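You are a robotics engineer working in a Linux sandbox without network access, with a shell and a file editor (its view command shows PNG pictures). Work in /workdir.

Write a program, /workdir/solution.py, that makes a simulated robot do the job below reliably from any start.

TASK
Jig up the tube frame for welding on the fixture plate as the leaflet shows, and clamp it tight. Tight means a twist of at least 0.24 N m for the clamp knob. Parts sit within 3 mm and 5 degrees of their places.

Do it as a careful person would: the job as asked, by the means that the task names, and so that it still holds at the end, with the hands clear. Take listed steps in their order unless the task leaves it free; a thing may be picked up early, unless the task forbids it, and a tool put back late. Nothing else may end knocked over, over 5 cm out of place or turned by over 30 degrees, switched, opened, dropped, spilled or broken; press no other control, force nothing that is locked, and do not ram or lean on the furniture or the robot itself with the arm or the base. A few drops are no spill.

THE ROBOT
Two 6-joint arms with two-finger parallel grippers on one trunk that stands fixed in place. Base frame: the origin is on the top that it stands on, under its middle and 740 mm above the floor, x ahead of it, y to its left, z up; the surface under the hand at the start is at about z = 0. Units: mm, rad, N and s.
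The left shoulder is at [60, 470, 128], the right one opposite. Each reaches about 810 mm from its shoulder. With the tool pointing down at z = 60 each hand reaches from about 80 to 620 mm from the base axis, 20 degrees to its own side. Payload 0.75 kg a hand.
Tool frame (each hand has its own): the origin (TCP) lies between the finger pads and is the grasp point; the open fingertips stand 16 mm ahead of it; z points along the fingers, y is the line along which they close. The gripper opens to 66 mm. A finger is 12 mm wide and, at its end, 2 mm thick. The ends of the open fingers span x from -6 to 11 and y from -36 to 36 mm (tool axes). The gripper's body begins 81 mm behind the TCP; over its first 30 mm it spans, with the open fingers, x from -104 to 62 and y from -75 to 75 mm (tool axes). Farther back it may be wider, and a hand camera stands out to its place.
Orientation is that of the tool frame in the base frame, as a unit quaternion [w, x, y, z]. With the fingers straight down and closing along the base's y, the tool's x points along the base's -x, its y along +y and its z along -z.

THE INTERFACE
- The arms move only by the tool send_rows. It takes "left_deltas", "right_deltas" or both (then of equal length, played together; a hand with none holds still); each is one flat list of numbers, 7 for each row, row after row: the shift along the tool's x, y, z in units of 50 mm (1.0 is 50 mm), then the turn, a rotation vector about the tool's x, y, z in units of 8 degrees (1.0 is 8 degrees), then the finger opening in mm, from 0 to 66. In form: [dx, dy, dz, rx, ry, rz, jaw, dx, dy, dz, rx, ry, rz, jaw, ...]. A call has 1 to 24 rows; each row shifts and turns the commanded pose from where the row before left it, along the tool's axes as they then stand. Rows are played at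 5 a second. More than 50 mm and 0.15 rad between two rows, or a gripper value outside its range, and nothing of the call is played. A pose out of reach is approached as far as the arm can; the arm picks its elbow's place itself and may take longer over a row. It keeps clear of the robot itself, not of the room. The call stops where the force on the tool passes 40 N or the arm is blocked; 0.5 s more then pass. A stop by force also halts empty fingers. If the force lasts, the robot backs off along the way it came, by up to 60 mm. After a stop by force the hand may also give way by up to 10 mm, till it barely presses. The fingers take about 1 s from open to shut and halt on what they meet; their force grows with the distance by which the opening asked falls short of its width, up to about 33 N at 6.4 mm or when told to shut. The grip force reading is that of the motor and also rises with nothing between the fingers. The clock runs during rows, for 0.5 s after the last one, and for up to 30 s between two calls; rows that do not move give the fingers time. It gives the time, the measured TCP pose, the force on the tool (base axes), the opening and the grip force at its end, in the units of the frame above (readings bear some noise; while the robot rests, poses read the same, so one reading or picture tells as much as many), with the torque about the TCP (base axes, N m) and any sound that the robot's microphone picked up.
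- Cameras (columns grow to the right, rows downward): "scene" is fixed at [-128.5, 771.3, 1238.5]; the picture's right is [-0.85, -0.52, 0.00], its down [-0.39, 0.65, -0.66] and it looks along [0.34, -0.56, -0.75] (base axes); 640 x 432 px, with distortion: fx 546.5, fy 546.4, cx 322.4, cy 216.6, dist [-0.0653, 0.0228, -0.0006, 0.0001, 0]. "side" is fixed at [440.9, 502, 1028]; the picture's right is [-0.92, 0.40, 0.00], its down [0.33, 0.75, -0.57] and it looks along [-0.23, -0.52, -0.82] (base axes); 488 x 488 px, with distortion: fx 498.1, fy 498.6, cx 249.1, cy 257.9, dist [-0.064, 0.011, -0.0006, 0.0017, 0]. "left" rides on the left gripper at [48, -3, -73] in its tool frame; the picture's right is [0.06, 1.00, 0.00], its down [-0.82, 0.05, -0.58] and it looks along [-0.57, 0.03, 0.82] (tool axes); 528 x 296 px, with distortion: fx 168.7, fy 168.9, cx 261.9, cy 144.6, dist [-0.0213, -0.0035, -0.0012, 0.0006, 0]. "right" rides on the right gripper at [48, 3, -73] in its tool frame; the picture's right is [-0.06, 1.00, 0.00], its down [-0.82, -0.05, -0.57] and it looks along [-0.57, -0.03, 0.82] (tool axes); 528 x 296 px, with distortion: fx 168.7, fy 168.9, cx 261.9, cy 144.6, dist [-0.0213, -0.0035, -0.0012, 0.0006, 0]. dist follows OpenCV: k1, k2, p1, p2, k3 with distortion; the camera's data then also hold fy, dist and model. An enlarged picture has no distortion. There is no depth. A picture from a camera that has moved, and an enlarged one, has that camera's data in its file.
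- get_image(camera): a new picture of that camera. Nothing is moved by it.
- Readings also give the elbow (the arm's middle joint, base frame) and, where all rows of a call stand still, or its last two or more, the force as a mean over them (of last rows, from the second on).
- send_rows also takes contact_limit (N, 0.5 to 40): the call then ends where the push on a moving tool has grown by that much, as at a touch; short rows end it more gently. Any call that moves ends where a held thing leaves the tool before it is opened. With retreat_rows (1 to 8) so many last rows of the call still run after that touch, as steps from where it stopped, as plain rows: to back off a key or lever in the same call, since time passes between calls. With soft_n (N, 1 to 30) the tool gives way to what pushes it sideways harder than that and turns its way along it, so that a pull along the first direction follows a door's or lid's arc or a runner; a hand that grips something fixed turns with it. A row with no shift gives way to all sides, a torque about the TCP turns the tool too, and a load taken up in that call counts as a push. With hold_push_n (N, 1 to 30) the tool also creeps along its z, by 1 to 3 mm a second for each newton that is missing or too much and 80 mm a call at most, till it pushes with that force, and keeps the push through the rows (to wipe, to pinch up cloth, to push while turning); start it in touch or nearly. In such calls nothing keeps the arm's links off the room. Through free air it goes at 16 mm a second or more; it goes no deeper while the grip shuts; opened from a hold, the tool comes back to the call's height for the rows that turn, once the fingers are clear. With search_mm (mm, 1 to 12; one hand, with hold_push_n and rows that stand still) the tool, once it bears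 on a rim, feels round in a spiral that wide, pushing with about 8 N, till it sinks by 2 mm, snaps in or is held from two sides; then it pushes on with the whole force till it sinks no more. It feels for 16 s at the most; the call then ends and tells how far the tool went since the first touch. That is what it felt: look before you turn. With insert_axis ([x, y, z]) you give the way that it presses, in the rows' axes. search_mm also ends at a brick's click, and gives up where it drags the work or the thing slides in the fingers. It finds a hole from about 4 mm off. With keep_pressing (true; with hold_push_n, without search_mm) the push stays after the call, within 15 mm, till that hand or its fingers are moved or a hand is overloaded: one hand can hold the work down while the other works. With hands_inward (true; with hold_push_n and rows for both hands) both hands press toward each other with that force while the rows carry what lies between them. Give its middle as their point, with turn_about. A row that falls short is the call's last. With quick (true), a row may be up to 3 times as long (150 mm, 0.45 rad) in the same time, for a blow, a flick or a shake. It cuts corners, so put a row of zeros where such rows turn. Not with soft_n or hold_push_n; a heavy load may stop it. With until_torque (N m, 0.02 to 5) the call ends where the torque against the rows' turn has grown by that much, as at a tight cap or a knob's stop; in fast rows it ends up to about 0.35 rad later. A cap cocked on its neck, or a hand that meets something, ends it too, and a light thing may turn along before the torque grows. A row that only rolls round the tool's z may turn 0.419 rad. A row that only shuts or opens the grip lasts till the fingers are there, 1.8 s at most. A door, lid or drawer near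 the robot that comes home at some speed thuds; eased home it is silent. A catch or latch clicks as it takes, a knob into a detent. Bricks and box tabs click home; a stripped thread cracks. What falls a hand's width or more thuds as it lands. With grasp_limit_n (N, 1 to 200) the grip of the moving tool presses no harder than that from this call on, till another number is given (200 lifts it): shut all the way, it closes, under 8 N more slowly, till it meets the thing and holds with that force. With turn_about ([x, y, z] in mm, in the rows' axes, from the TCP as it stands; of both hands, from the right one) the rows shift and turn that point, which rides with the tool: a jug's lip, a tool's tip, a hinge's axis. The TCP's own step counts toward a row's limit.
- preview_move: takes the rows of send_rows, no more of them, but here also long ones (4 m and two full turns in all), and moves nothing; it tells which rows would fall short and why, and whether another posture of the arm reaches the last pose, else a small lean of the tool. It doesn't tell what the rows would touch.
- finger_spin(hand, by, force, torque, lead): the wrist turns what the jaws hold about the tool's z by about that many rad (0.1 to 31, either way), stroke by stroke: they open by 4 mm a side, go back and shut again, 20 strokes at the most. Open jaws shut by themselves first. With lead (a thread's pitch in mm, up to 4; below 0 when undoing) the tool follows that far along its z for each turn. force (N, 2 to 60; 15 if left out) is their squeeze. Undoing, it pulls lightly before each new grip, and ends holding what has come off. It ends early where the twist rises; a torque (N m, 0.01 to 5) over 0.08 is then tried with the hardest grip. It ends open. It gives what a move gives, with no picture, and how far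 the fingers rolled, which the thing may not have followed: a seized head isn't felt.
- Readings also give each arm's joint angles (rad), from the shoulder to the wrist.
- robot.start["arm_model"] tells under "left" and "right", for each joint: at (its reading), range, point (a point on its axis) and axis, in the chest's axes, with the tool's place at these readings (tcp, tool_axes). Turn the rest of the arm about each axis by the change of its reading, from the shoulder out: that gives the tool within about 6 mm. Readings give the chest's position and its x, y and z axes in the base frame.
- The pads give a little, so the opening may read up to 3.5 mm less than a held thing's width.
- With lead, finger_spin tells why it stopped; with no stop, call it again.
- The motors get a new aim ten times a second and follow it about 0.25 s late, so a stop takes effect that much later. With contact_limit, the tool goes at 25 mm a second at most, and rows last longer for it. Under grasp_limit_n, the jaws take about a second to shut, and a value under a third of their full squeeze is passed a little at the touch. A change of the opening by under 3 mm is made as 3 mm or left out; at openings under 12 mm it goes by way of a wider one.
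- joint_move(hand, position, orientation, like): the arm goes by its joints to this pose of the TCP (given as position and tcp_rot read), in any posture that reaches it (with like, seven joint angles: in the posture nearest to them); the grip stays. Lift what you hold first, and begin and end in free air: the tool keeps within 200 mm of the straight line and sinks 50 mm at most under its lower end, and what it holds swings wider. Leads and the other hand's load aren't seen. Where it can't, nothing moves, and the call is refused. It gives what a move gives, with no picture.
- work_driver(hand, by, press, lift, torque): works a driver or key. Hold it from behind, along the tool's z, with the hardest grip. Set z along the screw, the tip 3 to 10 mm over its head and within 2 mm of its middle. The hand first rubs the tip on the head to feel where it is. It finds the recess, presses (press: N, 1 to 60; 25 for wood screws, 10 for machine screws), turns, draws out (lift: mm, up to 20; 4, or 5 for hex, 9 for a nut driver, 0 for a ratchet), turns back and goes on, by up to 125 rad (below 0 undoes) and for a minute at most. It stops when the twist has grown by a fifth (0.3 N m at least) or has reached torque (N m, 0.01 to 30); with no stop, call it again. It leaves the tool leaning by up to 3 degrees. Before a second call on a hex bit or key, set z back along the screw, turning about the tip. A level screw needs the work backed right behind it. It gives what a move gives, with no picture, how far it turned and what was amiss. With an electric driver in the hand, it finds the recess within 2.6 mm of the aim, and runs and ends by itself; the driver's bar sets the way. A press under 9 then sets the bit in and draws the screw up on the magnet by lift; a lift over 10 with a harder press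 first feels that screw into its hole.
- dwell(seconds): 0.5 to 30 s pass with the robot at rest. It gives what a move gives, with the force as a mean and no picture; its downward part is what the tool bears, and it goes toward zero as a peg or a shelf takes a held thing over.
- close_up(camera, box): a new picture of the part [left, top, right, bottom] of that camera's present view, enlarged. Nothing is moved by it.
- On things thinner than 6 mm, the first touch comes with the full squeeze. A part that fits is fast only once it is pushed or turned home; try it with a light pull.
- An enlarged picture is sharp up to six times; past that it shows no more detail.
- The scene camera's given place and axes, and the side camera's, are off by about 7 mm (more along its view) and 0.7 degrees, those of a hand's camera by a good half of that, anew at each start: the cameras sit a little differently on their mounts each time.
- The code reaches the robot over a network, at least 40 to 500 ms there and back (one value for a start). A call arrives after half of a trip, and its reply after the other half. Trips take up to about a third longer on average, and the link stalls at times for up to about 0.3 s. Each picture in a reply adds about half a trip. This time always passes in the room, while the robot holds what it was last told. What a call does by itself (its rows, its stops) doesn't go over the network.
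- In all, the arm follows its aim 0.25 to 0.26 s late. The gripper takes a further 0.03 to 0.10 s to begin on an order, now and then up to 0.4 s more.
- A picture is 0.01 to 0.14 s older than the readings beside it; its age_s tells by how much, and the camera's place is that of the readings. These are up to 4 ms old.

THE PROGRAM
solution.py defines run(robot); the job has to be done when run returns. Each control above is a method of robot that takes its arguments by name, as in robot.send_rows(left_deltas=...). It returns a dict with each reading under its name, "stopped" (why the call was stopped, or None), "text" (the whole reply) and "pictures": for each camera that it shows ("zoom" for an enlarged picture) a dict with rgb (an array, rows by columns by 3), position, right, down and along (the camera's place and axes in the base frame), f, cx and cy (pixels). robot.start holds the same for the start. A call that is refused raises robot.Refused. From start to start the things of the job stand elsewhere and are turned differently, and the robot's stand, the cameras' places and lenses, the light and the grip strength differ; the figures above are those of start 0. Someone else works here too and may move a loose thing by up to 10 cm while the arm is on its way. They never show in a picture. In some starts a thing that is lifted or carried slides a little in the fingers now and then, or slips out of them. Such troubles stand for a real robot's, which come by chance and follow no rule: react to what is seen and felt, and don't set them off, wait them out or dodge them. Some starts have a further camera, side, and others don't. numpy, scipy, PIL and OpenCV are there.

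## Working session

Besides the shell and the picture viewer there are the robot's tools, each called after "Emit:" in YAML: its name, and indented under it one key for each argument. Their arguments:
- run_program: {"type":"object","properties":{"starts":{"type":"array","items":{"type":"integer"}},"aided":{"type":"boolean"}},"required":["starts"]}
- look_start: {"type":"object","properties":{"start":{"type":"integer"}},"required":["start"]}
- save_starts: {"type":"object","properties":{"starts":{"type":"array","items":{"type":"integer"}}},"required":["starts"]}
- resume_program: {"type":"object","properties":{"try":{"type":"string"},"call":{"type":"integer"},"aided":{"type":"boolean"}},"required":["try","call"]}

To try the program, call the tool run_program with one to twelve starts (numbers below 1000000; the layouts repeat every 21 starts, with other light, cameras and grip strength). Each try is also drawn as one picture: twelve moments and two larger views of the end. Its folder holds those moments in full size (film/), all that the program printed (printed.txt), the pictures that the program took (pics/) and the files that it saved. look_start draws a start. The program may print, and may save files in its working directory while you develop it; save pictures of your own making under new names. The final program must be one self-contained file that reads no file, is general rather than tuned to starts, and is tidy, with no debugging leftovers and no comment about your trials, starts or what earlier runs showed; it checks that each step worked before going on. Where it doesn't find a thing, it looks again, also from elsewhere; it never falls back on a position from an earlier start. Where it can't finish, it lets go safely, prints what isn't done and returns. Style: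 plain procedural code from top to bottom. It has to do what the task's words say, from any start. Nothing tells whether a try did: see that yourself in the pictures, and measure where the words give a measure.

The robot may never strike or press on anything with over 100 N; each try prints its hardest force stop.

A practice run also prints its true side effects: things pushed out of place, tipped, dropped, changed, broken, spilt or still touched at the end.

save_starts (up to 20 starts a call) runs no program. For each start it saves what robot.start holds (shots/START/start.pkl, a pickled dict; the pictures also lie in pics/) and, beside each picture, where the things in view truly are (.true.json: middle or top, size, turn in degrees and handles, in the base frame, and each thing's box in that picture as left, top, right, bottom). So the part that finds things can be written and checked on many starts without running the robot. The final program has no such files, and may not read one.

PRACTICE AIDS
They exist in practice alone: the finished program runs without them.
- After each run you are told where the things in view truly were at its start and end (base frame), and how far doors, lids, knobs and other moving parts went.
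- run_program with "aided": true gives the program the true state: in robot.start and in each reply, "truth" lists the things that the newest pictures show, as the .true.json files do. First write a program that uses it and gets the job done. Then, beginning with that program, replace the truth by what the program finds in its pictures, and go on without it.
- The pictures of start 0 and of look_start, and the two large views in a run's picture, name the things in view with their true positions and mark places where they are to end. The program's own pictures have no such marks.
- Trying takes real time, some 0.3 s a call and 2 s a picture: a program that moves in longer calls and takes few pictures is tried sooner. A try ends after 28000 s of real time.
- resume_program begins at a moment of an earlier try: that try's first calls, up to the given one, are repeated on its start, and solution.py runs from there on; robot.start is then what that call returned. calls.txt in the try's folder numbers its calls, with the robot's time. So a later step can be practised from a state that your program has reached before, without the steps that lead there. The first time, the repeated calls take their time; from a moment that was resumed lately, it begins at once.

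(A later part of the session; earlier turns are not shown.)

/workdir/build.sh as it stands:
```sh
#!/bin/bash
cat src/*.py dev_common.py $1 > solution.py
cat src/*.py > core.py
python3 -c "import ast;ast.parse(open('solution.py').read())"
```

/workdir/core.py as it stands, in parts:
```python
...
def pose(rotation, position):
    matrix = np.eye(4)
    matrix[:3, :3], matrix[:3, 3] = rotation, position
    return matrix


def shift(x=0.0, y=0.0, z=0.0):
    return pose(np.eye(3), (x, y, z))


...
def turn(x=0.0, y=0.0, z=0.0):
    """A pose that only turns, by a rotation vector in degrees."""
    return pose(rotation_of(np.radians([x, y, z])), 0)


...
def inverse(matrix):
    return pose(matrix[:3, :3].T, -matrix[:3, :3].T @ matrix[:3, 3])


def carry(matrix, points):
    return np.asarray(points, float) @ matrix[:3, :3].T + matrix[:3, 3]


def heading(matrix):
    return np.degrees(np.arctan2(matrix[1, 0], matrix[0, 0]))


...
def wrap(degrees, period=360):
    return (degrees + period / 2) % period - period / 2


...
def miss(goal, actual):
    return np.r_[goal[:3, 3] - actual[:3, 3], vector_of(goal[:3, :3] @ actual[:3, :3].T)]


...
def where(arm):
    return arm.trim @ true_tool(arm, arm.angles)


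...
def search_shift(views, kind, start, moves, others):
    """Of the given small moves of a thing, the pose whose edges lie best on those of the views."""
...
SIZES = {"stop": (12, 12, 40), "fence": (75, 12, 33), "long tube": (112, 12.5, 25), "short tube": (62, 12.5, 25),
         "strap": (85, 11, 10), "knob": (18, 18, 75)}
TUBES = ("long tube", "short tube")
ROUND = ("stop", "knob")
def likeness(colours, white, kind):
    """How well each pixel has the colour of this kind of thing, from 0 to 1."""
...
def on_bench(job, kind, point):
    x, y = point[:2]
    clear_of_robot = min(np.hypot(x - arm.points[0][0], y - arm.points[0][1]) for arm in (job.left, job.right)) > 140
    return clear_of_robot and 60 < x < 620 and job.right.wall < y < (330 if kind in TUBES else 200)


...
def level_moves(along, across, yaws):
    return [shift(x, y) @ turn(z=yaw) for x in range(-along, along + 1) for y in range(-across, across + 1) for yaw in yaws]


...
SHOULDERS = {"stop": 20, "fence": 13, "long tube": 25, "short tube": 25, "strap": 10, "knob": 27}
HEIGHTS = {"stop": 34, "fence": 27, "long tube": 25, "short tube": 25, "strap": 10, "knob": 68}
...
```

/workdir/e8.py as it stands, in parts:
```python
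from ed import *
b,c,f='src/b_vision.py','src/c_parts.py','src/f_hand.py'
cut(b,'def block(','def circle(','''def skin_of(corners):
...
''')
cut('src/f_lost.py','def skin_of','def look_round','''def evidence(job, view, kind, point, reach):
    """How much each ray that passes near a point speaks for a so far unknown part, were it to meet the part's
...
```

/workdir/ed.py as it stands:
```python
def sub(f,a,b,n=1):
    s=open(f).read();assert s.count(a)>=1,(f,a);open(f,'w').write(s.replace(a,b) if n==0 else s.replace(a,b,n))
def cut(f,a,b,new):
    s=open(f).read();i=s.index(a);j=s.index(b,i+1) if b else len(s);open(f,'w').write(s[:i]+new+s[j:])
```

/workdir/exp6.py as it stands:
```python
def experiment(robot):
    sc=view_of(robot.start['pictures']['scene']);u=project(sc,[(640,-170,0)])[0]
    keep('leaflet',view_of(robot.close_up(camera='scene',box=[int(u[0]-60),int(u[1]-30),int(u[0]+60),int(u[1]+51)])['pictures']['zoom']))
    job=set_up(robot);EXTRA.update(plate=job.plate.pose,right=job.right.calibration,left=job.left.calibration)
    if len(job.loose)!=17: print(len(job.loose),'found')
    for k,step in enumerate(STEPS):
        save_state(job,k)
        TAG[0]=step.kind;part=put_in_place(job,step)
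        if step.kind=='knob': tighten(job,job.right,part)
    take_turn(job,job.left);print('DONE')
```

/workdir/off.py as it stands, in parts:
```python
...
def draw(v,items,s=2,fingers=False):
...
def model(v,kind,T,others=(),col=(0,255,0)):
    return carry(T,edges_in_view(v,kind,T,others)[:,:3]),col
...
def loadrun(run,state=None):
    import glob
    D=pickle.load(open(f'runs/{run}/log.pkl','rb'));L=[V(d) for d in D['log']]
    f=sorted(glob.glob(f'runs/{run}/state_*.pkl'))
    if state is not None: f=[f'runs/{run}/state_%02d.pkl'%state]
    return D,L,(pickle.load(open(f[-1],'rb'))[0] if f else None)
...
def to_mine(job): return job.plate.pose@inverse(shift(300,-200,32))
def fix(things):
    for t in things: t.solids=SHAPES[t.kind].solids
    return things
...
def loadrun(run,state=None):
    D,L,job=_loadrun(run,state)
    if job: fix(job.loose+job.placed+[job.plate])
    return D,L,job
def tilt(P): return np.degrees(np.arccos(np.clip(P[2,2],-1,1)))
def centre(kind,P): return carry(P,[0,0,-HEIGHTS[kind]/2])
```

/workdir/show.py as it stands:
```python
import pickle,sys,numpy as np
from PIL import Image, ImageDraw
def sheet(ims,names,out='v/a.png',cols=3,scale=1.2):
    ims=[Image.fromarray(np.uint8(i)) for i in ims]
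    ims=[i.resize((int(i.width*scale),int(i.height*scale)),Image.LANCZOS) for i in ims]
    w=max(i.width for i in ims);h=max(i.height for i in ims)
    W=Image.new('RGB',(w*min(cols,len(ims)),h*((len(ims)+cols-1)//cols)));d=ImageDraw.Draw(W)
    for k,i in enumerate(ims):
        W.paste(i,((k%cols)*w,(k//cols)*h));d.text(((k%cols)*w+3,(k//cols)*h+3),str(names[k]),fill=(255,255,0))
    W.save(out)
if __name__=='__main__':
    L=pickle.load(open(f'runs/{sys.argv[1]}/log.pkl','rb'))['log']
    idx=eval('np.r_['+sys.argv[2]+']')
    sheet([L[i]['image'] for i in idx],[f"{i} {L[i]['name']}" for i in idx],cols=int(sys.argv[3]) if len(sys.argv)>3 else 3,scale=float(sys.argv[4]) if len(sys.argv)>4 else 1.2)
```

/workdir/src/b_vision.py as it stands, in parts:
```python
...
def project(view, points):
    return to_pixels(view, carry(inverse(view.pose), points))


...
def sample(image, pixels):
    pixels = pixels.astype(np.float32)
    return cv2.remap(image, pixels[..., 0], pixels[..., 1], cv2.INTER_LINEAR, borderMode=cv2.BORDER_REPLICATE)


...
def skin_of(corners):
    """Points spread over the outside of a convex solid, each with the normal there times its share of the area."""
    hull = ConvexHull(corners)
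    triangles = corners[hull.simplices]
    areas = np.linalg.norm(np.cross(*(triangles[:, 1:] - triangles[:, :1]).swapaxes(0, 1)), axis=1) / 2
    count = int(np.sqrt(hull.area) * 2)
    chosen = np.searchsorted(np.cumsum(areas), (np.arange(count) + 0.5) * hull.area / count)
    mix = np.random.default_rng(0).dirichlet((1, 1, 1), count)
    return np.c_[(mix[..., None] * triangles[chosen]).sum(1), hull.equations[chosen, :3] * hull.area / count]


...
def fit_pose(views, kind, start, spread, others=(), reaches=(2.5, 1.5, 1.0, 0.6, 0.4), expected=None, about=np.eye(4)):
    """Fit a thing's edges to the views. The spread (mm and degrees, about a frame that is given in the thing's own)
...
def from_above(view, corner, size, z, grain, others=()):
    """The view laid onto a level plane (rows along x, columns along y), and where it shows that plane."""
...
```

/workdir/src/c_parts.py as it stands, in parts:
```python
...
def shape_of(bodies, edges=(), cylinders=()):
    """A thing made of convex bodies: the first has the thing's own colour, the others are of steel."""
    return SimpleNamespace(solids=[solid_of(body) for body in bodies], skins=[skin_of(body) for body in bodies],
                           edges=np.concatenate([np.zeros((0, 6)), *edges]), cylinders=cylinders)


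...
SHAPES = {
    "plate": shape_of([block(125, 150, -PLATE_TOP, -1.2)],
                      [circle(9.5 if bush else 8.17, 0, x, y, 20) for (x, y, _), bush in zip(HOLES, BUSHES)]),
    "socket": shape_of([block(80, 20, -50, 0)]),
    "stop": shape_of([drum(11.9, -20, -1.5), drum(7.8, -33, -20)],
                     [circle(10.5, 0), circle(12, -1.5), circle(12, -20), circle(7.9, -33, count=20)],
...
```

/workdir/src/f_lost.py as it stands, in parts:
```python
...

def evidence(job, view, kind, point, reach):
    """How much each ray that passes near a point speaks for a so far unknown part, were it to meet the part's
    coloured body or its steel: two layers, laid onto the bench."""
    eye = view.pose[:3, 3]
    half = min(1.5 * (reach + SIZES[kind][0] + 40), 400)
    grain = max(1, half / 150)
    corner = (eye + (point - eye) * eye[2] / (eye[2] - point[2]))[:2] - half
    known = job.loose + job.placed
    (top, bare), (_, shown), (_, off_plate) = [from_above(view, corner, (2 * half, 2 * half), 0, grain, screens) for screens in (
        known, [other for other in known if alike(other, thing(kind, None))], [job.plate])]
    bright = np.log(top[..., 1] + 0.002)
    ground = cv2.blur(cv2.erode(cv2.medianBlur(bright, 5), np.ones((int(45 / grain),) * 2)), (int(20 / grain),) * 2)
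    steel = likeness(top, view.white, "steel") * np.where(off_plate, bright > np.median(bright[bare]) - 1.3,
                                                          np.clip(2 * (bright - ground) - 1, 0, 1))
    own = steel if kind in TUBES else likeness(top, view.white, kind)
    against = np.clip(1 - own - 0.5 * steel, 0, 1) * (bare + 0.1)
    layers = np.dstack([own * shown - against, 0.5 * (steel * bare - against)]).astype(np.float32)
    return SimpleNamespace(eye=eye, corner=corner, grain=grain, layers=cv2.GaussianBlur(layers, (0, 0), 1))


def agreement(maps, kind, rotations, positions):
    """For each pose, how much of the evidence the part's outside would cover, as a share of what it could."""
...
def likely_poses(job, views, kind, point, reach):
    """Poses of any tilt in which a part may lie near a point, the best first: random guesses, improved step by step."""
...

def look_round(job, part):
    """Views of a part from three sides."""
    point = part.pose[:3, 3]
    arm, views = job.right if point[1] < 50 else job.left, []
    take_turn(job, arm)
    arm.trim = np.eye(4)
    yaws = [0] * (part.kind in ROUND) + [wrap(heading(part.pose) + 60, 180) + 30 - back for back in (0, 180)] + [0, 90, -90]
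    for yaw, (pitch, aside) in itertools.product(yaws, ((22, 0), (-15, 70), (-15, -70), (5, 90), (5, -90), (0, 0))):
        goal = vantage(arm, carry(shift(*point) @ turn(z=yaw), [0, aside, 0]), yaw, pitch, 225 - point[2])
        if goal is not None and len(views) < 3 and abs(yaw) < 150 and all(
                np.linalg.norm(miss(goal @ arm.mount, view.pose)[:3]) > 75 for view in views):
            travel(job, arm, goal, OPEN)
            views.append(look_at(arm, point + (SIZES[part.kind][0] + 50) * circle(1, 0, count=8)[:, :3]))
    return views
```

View /workdir/v/a.png

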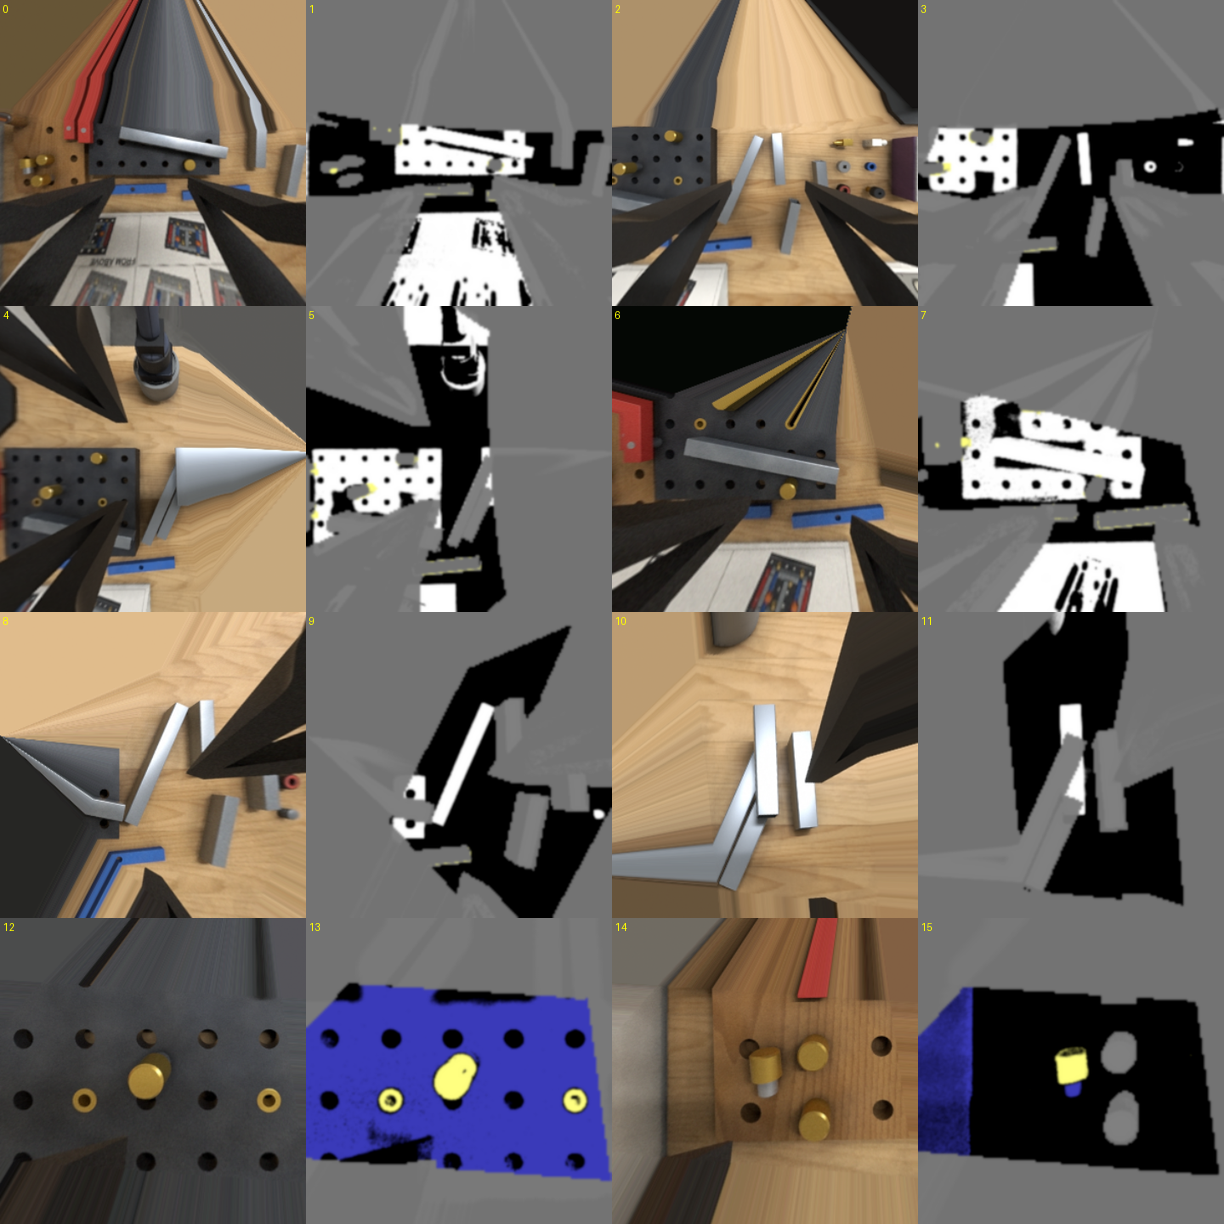

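```bash
cd /workdir && cat > e9.py <<'E'
from ed import *
f='src/f_lost.py'
cut(f,'    ground = cv2.blur','    own = steel','''    plate = bare & ~off_plate
    ground = ndimage.median_filter(np.where(plate, bright, np.median(bright[plate]) if plate.any() else 0)[::5, ::5], int(18 / grain))
    steel = likeness(top, view.white, "steel") * np.where(
        off_plate, bright > np.median(bright) - 1.3, np.clip(3 * (bright - cv2.resize(ground, bright.shape)) - 1, 0, 1))
    bare &= ~ndimage.maximum_filter(cv2.blur(steel * bare, (int(70 / grain),) * 2) > 0.7, int(90 / grain))
''')
sub(f,'layers = np.dstack([own * shown - against,','layers = np.dstack([own * (bare if kind in TUBES else shown) - against,')
sub(f,'def look_round','''def righted(kind, place):
    """The same pose of a part, named so that its top is up where the part's symmetry allows."""
    middle = shift(z=-HEIGHTS[kind] / 2)
    rolls = {"strap": (0, 180), "long tube": range(0, 360, 90), "short tube": range(0, 360, 90)}.get(kind, (0,))
    return max((place @ middle @ turn(x=roll) @ inverse(middle) for roll in rolls), key=lambda named: named[2, 2])


def levelled(kind, place, pitch=0.0):
    middle = shift(z=-SHOULDERS[kind] / 2)
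    return shift(*(place @ middle)[:3, 3]) @ turn(z=heading(place)) @ turn(y=pitch) @ inverse(middle)


def best_pose(job, views, kind, point):
    """The part that lies near a point in whatever pose, by its colours and then by its edges; or None."""
    starts = []
    for guess in likely_poses(job, views, kind, point, 60):
        place = righted(kind, guess.pose)
        axis = 2 if kind in ROUND else 0
        if guess.score > 0.15 and len(starts) < 14 and all(
                abs(place[:3, 0] @ other[:3, 0]) < 0.995 and kind not in ROUND or place[:3, 2] @ other[:3, 2] < 0.95
                or np.linalg.norm(miss(place, other)[:3]) > 7 for other in starts):
            starts += [levelled(kind, place), levelled(kind, place, -np.degrees(np.arcsin(place[2, 0])))] * (not starts) + [place]
    fits = []
    for start in starts:
        others = job.loose + job.placed + [job.plate]
        others = [other for other in others if carry(other.pose, [0, 0, 0])[2] > start[2, 3] - 5]
        spins = [turn(z=spin) for spin in range(0, 60, 10)] if kind == "knob" else level_moves(8 * (kind != "stop"), 2, [0])
        start = search_shift(views, kind, start, spins, others)
        fits.append(fit_pose(views, kind, start, np.array([4, 4, 4, 10, 10, 0.01 if kind == "stop" else 5]), others,
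                             (4, 3, 2.5, 2, 1.5, 1, 0.7, 0.6), about=shift(z=-SHOULDERS[kind] / 2)))
    return fits


def look_round''')
E
python3 e9.py && ./build.sh exp6.py && cat > an22.py <<'E'
from off import *
D,L,_=loadrun('025_start12');job=loadrun('023_start12',2)[2];G=to_mine(job)
ims=[]
for k,c in enumerate(D['more']['cases']):
    t=c['truth'];kind=c['kind'];job.loose=fix(c['loose']);job.placed=fix(c['placed']);true=carry(G,t['centre'])
    s='%2d %-10s tilt %3d'%(k,kind,t['tilt'])
    for i in c['coarse']:
        t0=time.time();R=likely_poses(job,[L[i]],kind,np.r_[c['near'][:2,3],30],250)
        s+=' | %s %.2f'%((centre(kind,R[0].pose)-true).round(),R[0].score) if R else ' | none'
    t1=time.time()
    V_=[L[i] for i in c['fine']];F=best_pose(job,V_,kind,true+[8,-6,5])
    print(s,len(F),'%.1fs'%(time.time()-t1))
    maps=[evidence(job,v,kind,true,60) for v in V_]
    F.sort(key=lambda f:-f.share)
    for f in F[:3]:
        P=f.pose;print('     %s sh %.2f n %d ag %.2f tilt %.0f yaw %.0f'%((centre(kind,P)-true).round(1),f.share,f.count,agreement(maps,kind,P[None,:3,:3],P[None,:3,3])[0],tilt(P),wrap(heading(P)-heading(G)-t['yaw'],90)))
    ims.append(draw(V_[1],[model(V_[1],kind,F[0].pose)],s=1))
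sheet(ims,list(range(len(ims))),cols=4,scale=.7)
E
python3 an22.py
```

```text
 0 stop       tilt   0 | [ -0. -10. -40.] 0.92 | [  6. -14. -40.] 0.93 7 1.9s
     [-0.1  0.4  0.3] sh 0.61 n 199 ag 0.60 tilt 1 yaw -26
     [-0.1  0.5  0.3] sh 0.60 n 196 ag 0.60 tilt 0 yaw -27
     [ 1.4 -0.1 11.3] sh 0.32 n 82 ag 0.72 tilt 170 yaw -27
 1 stop       tilt  90 | [ -4.  -9. -24.] 0.84 | [-127.  324.    4.] -0.00 12 3.0s
     [0.6 1.3 0.1] sh 0.48 n 177 ag 0.62 tilt 78 yaw 9
     [-0.2  1.2  2.5] sh 0.42 n 139 ag 0.65 tilt 128 yaw -45
     [-3.9 -1.5 -7.4] sh 0.40 n 126 ag 0.56 tilt 14 yaw 22
 2 stop       tilt  27 | [  6.  -1. -21.] 0.85 | [  7.  -2. -22.] 0.83 14 2.8s
     [ 1.8  1.4 -0.2] sh 0.56 n 185 ag 0.33 tilt 19 yaw -44
     [ 7.5  1.4 10.4] sh 0.49 n 158 ag 0.36 tilt 144 yaw 16
     [ 2.4  1.4 -0.8] sh 0.42 n 138 ag 0.34 tilt 16 yaw -44
 3 stop       tilt   0 | [ 15. -16. -28.] 0.98 | [ 19. -10. -27.] 0.49 7 2.0s
     [0.2 0.8 0.5] sh 0.71 n 223 ag 0.64 tilt 0 yaw -7
     [0.2 0.7 0.6] sh 0.71 n 223 ag 0.64 tilt 0 yaw -7
     [ 3.2 -0.1  0.5] sh 0.37 n 114 ag 0.63 tilt 14 yaw -32
 4 fence      tilt   0 | [  8. -15. -49.] 1.23 | [272.  45.   7.] 0.14 13 3.2s
     [ 0.7  2.7 12.5] sh 0.93 n 156 ag 0.83 tilt 135 yaw 0
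     [ 0.4 -5.3 11.3] sh 0.90 n 151 ag 1.03 tilt 127 yaw 0
     [ 0.9  0.9 16.6] sh 0.86 n 132 ag 0.97 tilt 173 yaw 0
 5 long tube  tilt   0 | [ -7.  13. -41.] 1.01 | [ -6.  11. -41.] 0.92 14 3.5s
     [-0.7 -0.3 -0.8] sh 0.87 n 471 ag 0.54 tilt 0 yaw 0
     [-0.7 -0.3 -0.8] sh 0.87 n 471 ag 0.54 tilt 0 yaw 0
     [-0.7 -0.3 -0.8] sh 0.87 n 471 ag 0.55 tilt 1 yaw 0
 6 long tube  tilt 180 | [-4. 10. -9.] 0.67 | [-11.  13. -10.] 0.66 14 3.7s
     [-0.5 -1.7 -2.1] sh 0.83 n 406 ag 0.41 tilt 4 yaw 1
     [ 0.6 -0.1 -5.4] sh 0.82 n 400 ag 0.45 tilt 3 yaw 0
     [ 0.7 -0.1 -5.4] sh 0.82 n 397 ag 0.45 tilt 3 yaw -0
 7 short tube tilt   0 | [-1.  1. -8.] 0.85 | [-1.  0. -8.] 0.85 9 2.5s
     [-1.5 -0.8 -2.3] sh 0.70 n 240 ag 0.54 tilt 7 yaw -1
     [-1.5 -0.8 -2.3] sh 0.70 n 240 ag 0.54 tilt 7 yaw -1
     [-1.5 -0.9 -2.3] sh 0.70 n 239 ag 0.56 tilt 7 yaw -1
 8 short tube tilt  90 | [-1. -3. -8.] 0.89 | [-3. -2. -8.] 0.80 14 3.3s
     [ 4.4  8.1 -7.2] sh 0.72 n 192 ag 0.54 tilt 36 yaw 0
     [ 4.4  8.1 -7.2] sh 0.72 n 192 ag 0.54 tilt 36 yaw 0
     [-0.1 -0.4 -3.6] sh 0.69 n 237 ag 0.66 tilt 5 yaw 2
 9 short tube tilt   0 | [ -1.  12. -34.] 0.49 | [ -5.   8. -32.] 0.32 14 3.1s
     [-0.8  0.8 -3. ] sh 0.70 n 239 ag 0.29 tilt 4 yaw -0
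     [-0.6 -0.7 -3.2] sh 0.68 n 234 ag 0.31 tilt 0 yaw 0
     [-0.6 -0.7 -3.1] sh 0.68 n 233 ag 0.24 tilt 0 yaw 0
10 strap      tilt   0 | [ 20.  -2. -58.] 1.39 | [ 27.   3. -58.] 1.18 14 3.0s
     [-0.   0.9  0.3] sh 0.96 n 493 ag 1.16 tilt 0 yaw 0
     [-0.   0.9  0.3] sh 0.95 n 492 ag 1.16 tilt 0 yaw 0
     [-0.   0.9  0.3] sh 0.95 n 492 ag 1.16 tilt 0 yaw 0
11 strap      tilt   0 | [  4. -15.  -2.] 0.95 | [-51. -68.  -1.] 0.83 14 3.4s
     [0.  0.8 0.7] sh 0.93 n 479 ag 1.01 tilt 1 yaw -0
     [0.  0.8 0.7] sh 0.93 n 479 ag 1.01 tilt 1 yaw -0
     [0.  0.8 0.7] sh 0.93 n 479 ag 1.01 tilt 1 yaw -0
12 knob       tilt  76 | [  1.  26. -14.] 0.91 | [  8.  24. -14.] 0.95 7 2.4s
     [  9.4  25.2 -18.7] sh 0.33 n 156 ag 0.42 tilt 10 yaw -33
     [ 3.1  0.9 -4.8] sh 0.31 n 192 ag 0.49 tilt 61 yaw -33
     [ 11.7  19.2 -17.4] sh 0.30 n 158 ag 0.35 tilt 19 yaw 33
```

```bash
cd /workdir && cat > an24.py <<'E'
from off import *
D,L,_=loadrun('025_start12');job=loadrun('023_start12',2)[2];G=to_mine(job)
ims=[]
def crop(v,kind,P,s=3,w=70):
    im=draw(v,[model(v,kind,P)],s=s);u=(project(v,[centre(kind,P)])[0]*s).astype(int);im=np.pad(im,((w*s,)*2,(w*s,)*2,(0,0)))
    return cv2.resize(im[u[1]:u[1]+2*w*s,u[0]:u[0]+2*w*s],(400,400))
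for k in (1,12):
    c=D['more']['cases'][k];t=c['truth'];kind=c['kind'];job.loose=fix(c['loose']);job.placed=fix(c['placed']);true=carry(G,t['centre'])
    V_=[L[i] for i in c['fine']];R=likely_poses(job,V_,kind,true+[8,-6,5],60)
    print([(round(float(r.score),2),int(tilt(r.pose)),int(np.degrees(np.arctan2(r.pose[1,2],r.pose[0,2])))) for r in R[:40:2]])
    best=None
    for yaw in range(0,360,15):
      for spin in ((0,) if kind=='stop' else (0,20,40)):
        P=shift(*true)@turn(z=yaw)@turn(y=t['tilt'])@turn(z=spin)@shift(z=HEIGHTS[kind]/2)
        f=fit_pose(V_,kind,P,np.array([2,2,2,5,5,5]),(),(3,2,1.5,1,.7,.6),about=shift(z=-12))
        if best is None or f.count>best.count: best=f
    P=best.pose;maps=[evidence(job,v,kind,true,60) for v in V_]
    print(kind,(centre(kind,P)-true).round(1),best.share,best.count,tilt(P),np.degrees(np.arctan2(P[1,2],P[0,2])),agreement(maps,kind,P[None,:3,:3],P[None,:3,3]))
    ims+=[crop(v,kind,P,w=60 if kind=='stop' else 100) for v in V_]
sheet(ims,list(range(len(ims))),cols=3,scale=1)
E
python3 an24.py
```

```text
[(0.72, 147, -178), (0.7, 140, 175), (0.69, 127, -166), (0.66, 138, -164), (0.65, 8, 132), (0.65, 8, 140), (0.65, 11, 144), (0.65, 7, 138), (0.65, 13, 157), (0.65, 10, 149), (0.64, 12, 177), (0.64, 165, 179), (0.63, 160, 54), (0.63, 18, 126), (0.62, 5, 120), (0.62, 14, 151), (0.62, 4, 91), (0.61, 19, 135), (0.61, 17, 162), (0.61, 14, 135)]
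stop [0.8 1.2 0.1] 0.7598944591029023 288 89.72684197149438 -174.4126626173183 [0.55]
[(0.55, 172, 68), (0.54, 171, 25), (0.5, 69, 80), (0.49, 74, 78), (0.45, 19, 130), (0.44, 8, -150), (0.43, 10, -165), (0.42, 12, -168), (0.42, 12, -167), (0.42, 19, 150), (0.42, 16, 178), (0.42, 8, -178), (0.42, 15, -177), (0.42, 16, 168), (0.41, 8, -151), (0.41, 13, -176), (0.41, 10, -130), (0.41, 9, -174), (0.41, 15, 178), (0.41, 11, 170)]
knob [-0.2 -0.4 -0. ] 0.6339144215530903 400 76.56827481199572 77.48000874924527 [0.36]
```

View /workdir/v/a.png

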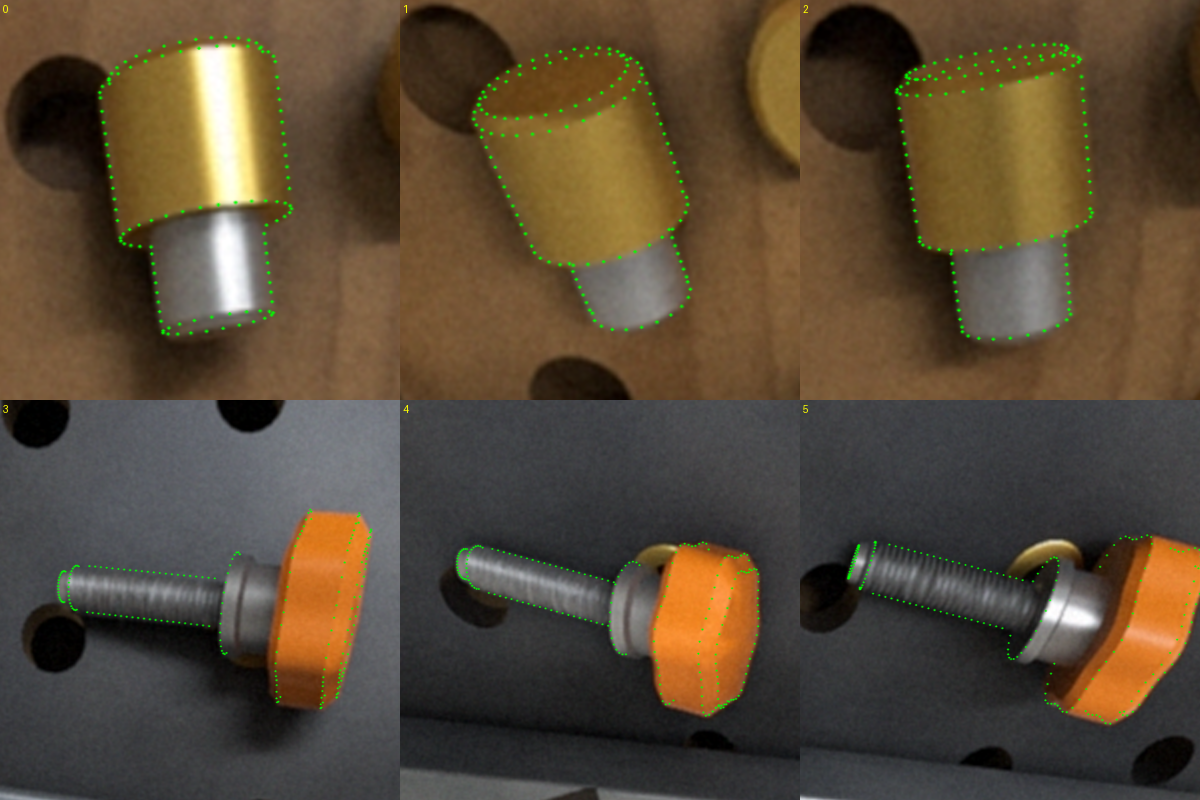

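```bash
cd /workdir && cat > e10.py <<'E'
from ed import *
f='src/f_lost.py';c='src/c_parts.py';b='src/b_vision.py'
sub(c,'''"""A thing made of convex bodies: the first has the thing's own colour, the others are of steel."""''','''"""A thing made of convex bodies, of which the first has the thing's own colour."""''')
sub(c,'skins=[skin_of(body) for body in bodies]','skin=skin_of(bodies[0])')
sub(b,'count = int(np.sqrt(hull.area) * 2)','count = 300')
cut(f,'def evidence','def look_round','''def evidence(job, view, kind, point, reach, known):
    """How much each ray that passes near a point speaks for a part that is not among the known, laid onto the bench."""
    eye = view.pose[:3, 3]
    half = min(1.5 * (reach + SIZES[kind][0] + 40), 400)
    grain = max(1, half / 150)
    corner = (eye + (point - eye) * eye[2] / (eye[2] - point[2]))[:2] - half
    (top, bare), (_, new), (_, off_plate) = [from_above(view, corner, (2 * half, 2 * half), 0, grain, screens) for screens in (
        known, [other for other in known if other.kind == kind], [job.plate])]
    like = likeness(top, view.white, kind)
    if kind in TUBES:
        bright, plate = np.log(top[..., 1] + 0.002), bare & ~off_plate
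        ground = np.where(plate, bright, np.median(bright[plate]) if plate.any() else 0)
        ground = cv2.resize(ndimage.median_filter(ground[::5, ::5], int(18 / grain)), bright.shape)
        like *= np.where(off_plate, bright > np.median(bright) - 1.3, np.clip(3 * (bright - ground) - 1, 0, 1))
        new = bare = bare & ~ndimage.maximum_filter(cv2.blur(like * bare, (int(70 / grain),) * 2) > 0.7, int(90 / grain))
    layer = (like * new - (1 - like) * (bare + 0.1)).astype(np.float32)
    return SimpleNamespace(eye=eye, corner=corner, grain=grain, layer=cv2.GaussianBlur(layer, (0, 0), 1))


def agreement(maps, kind, guesses):
    """How much of the evidence a part would cover, for guesses at its middle, its turn and its tilt."""
    skin, total = SHAPES[kind].skin, 0
    turns = Rotation.from_euler("ZY", guesses[:, 3:], degrees=True).as_matrix().swapaxes(1, 2)
    points, normals = (skin[:, :3] - middle_of(kind)[:3, 3]) @ turns + guesses[:, None, :3], skin[:, 3:] @ turns
    for seen in maps:
        rays = points - seen.eye
        stretch = -seen.eye[2] / rays[..., 2]
        areas = np.maximum(0, -(normals * rays).sum(2)) / np.linalg.norm(rays, axis=2) * stretch ** 2
        cells = (seen.eye[:2] + rays[..., :2] * stretch[..., None] - seen.corner) / seen.grain
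        total += (areas * sample(seen.layer, cells[..., ::-1])).sum(1)
    return total / len(maps) / (np.linalg.norm(skin[:, 3:], axis=1).sum() / 4)


def middle_of(kind):
    """The middle of a part's coloured body, in the part's frame."""
    return shift(z=-(13 if kind == "knob" else SHOULDERS[kind]) / 2)


def posed(kind, middle, yaw, pitch, roll=0):
    return shift(*middle) @ turn(z=yaw) @ turn(y=pitch) @ turn(x=roll) @ inverse(middle_of(kind))


def rough_pose(job, views, kind, point, reach, known):
    """The middle, turn and tilt of a part that the colours show within reach of a point, or None.
    Random guesses are improved step by step."""
    random, maps = np.random.default_rng(0), [evidence(job, view, kind, point, reach, known) for view in views]
    middles = []
    for seen in maps:
        cells = random.permutation(np.argwhere(seen.layer > 0.5).repeat(10, axis=0))[:9000]
        feet = np.c_[cells * seen.grain + seen.corner, np.zeros(len(cells))]
        middles += [middle for middle in feet + (seen.eye - feet) * random.uniform(5, 75, (len(feet), 1)) / seen.eye[2]
                    if np.hypot(*(middle - point)[:2]) < reach and on_bench(job, kind, middle)]
    if not middles:
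        return None
    middles = random.permutation(middles)[:3000]
    guesses = np.c_[middles, random.uniform(-90, 90, (len(middles), 2)) * [1, kind in ROUND]]
    scores = agreement(maps, kind, guesses)
    guesses, scores = guesses[np.argsort(-scores)[:40]], -np.sort(-scores)[:40]
    for size in np.geomspace(8, 0.5, 120):
        steps = random.normal(0, size, guesses.shape) * (random.random(guesses.shape) < 0.5)
        tried = guesses + steps * np.r_[1, 1, 1, np.full(2, 57 / SIZES[kind][0])]
        tried[:, 2] = np.clip(tried[:, 2], 4, 85)
        gained = agreement(maps, kind, tried)
        guesses[gained > scores], scores = tried[gained > scores], np.maximum(scores, gained)
    return guesses[scores.argmax()] if scores.max() > 0.2 else None


def exact_pose(job, views, kind, guess):
    """The fit of a part's edges near a rough guess; of a round part, every direction is tried."""
    middle, (yaw, pitch) = guess[:3], guess[3:]
    if kind in ROUND:
        leans = [(0, 0), (0, 180)] + [(yaw, pitch) for pitch in (25, 52, LYING[kind], 120) for yaw in range(0, 360, 20)]
        starts = [posed(kind, middle, *lean) for lean in leans]
    else:
        starts = [posed(kind, middle + [0, 0, up], yaw, wrap(tilt, 180), roll) for tilt in (0, pitch) for up in (-4, 0, 4, 8)
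                  for roll in {"fence": (0, 90, 180, 270), "strap": (0, 90)}.get(kind, (0,))]
    others = [other for other in job.loose + job.placed if other.pose[2, 3] > middle[2] + SHOULDERS[kind] / 2 + 5]
    spread = np.array([4, 4, 4, 0.01 if kind in TUBES else 10, 10, 0.01 if kind == "stop" else 5])
    moves = [turn(z=spin) for spin in range(0, 60, 10)] if kind in ROUND else level_moves(8, 2, [0])
    fits = [fit_pose(views, kind, start if kind == "stop" else search_shift(views, kind, start, moves, others), spread, others,
                     (5, 4, 3, 2, 1.2), about=middle_of(kind)) for start in starts]
    fits = [fit_pose(views, kind, fit.pose, spread, others, (3, 2, 1.5, 1, 0.7, 0.6), about=middle_of(kind))
            for fit in sorted(fits, key=lambda fit: -fit.count)[:8]]
    return max(fits, key=lambda fit: fit.count)


LYING = {"stop": 90, "knob": 76}


''')
E
python3 e10.py && ./build.sh exp6.py && cat > an22.py <<'E'
from off import *
ims=[]
for run,base in [a.split(':') for a in sys.argv[1:]]:
  D,L,_=loadrun(run);job=loadrun(base,2)[2];G=to_mine(job)
  for k,c in enumerate(D['more']['cases']):
    t=c['truth'];kind=c['kind'];job.loose=fix(c['loose']);job.placed=fix(c['placed']);true=carry(G,t['centre']);known=job.loose+job.placed
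    s='%2d %-10s tilt %3d'%(k,kind,t['tilt'])
    for i in c['coarse']:
        g=rough_pose(job,[L[i]],kind,np.r_[c['near'][:2,3],30],250,known)
        s+=' | %s'%((g[:3]-true).round().astype(int)) if g is not None else ' | none'
    t1=time.time()
    V_=[L[i] for i in c['fine']];g=rough_pose(job,V_,kind,true+[8,-6,5],60,known)
    if g is None: print(s,'NONE');continue
    f=exact_pose(job,V_,kind,g);P=f.pose
    print(s,'|| %s sh %.2f n %d tilt %.0f yaw %.0f %.0fs'%((centre(kind,P)-true).round(1),f.share,f.count,tilt(P),wrap(heading(P)-heading(G)-t['yaw'],90),time.time()-t1))
    ims.append(draw(V_[1],[model(V_[1],kind,P)],s=1))
sheet(ims,list(range(len(ims))),cols=4,scale=.7)
E
python3 an22.py 025_start12:023_start12
```

```text
 0 stop       tilt   0 | [ 1 -2 -2] | [ 1 -4 -3] || [-0.1  0.3  0.3] sh 0.63 n 206 tilt 1 yaw -2 5s
 1 stop       tilt  90 | [-6  2  5] | none || [0.8 1.2 0.1] sh 0.77 n 291 tilt 90 yaw 11 6s
 2 stop       tilt  27 | [ 6  1 11] | [ 6  3 18] || [1.1 1.3 0. ] sh 0.82 n 279 tilt 27 yaw -4 6s
 3 stop       tilt   0 | [-3  3 22] | [ 1  2 10] || [0.1 0.6 0.6] sh 0.67 n 210 tilt 1 yaw -3 6s
 4 fence      tilt   0 | [-11  12  35] | none || [ 0.7 -0.1  0.1] sh 0.73 n 392 tilt 3 yaw -0 4s
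 5 long tube  tilt   0 | [-13 -76  40] | [  3 -17  40] || [-0.8 -0.3 -0.7] sh 0.87 n 470 tilt 0 yaw 0 2s
 6 long tube  tilt 180 | [-76  39  -2] | [-13  12  -9] || [-0.3 -1.  -2. ] sh 0.75 n 364 tilt 0 yaw 1 3s
 7 short tube tilt   0 | [1 1 6] | [1 0 9] || [-1.7  0.4 -2.3] sh 0.55 n 187 tilt 0 yaw -1 2s
 8 short tube tilt  90 | [-17   7  68] | [-13   5  69] || [ 0.1  0.1 -3.8] sh 0.64 n 218 tilt 2 yaw 2 2s
 9 short tube tilt   0 | [-1  3 -5] | [ 5 -1 44] || [-0.6 -0.6 -3.2] sh 0.69 n 236 tilt 0 yaw 0 2s
10 strap      tilt   0 | [-7  2 20] | [-8  4 21] || [-0.   0.9  0.3] sh 0.96 n 493 tilt 0 yaw 0 3s
11 strap      tilt   0 | [-47 -20   9] | [-51 -70   0] || [-47.  -37.7   0.1] sh 0.96 n 480 tilt 0 yaw -11 4s
12 knob       tilt  76 | [ 3 25 -7] | [ 5 24 -1] || [-0.2 -0.4 -0. ] sh 0.65 n 408 tilt 77 yaw 33 9s
```

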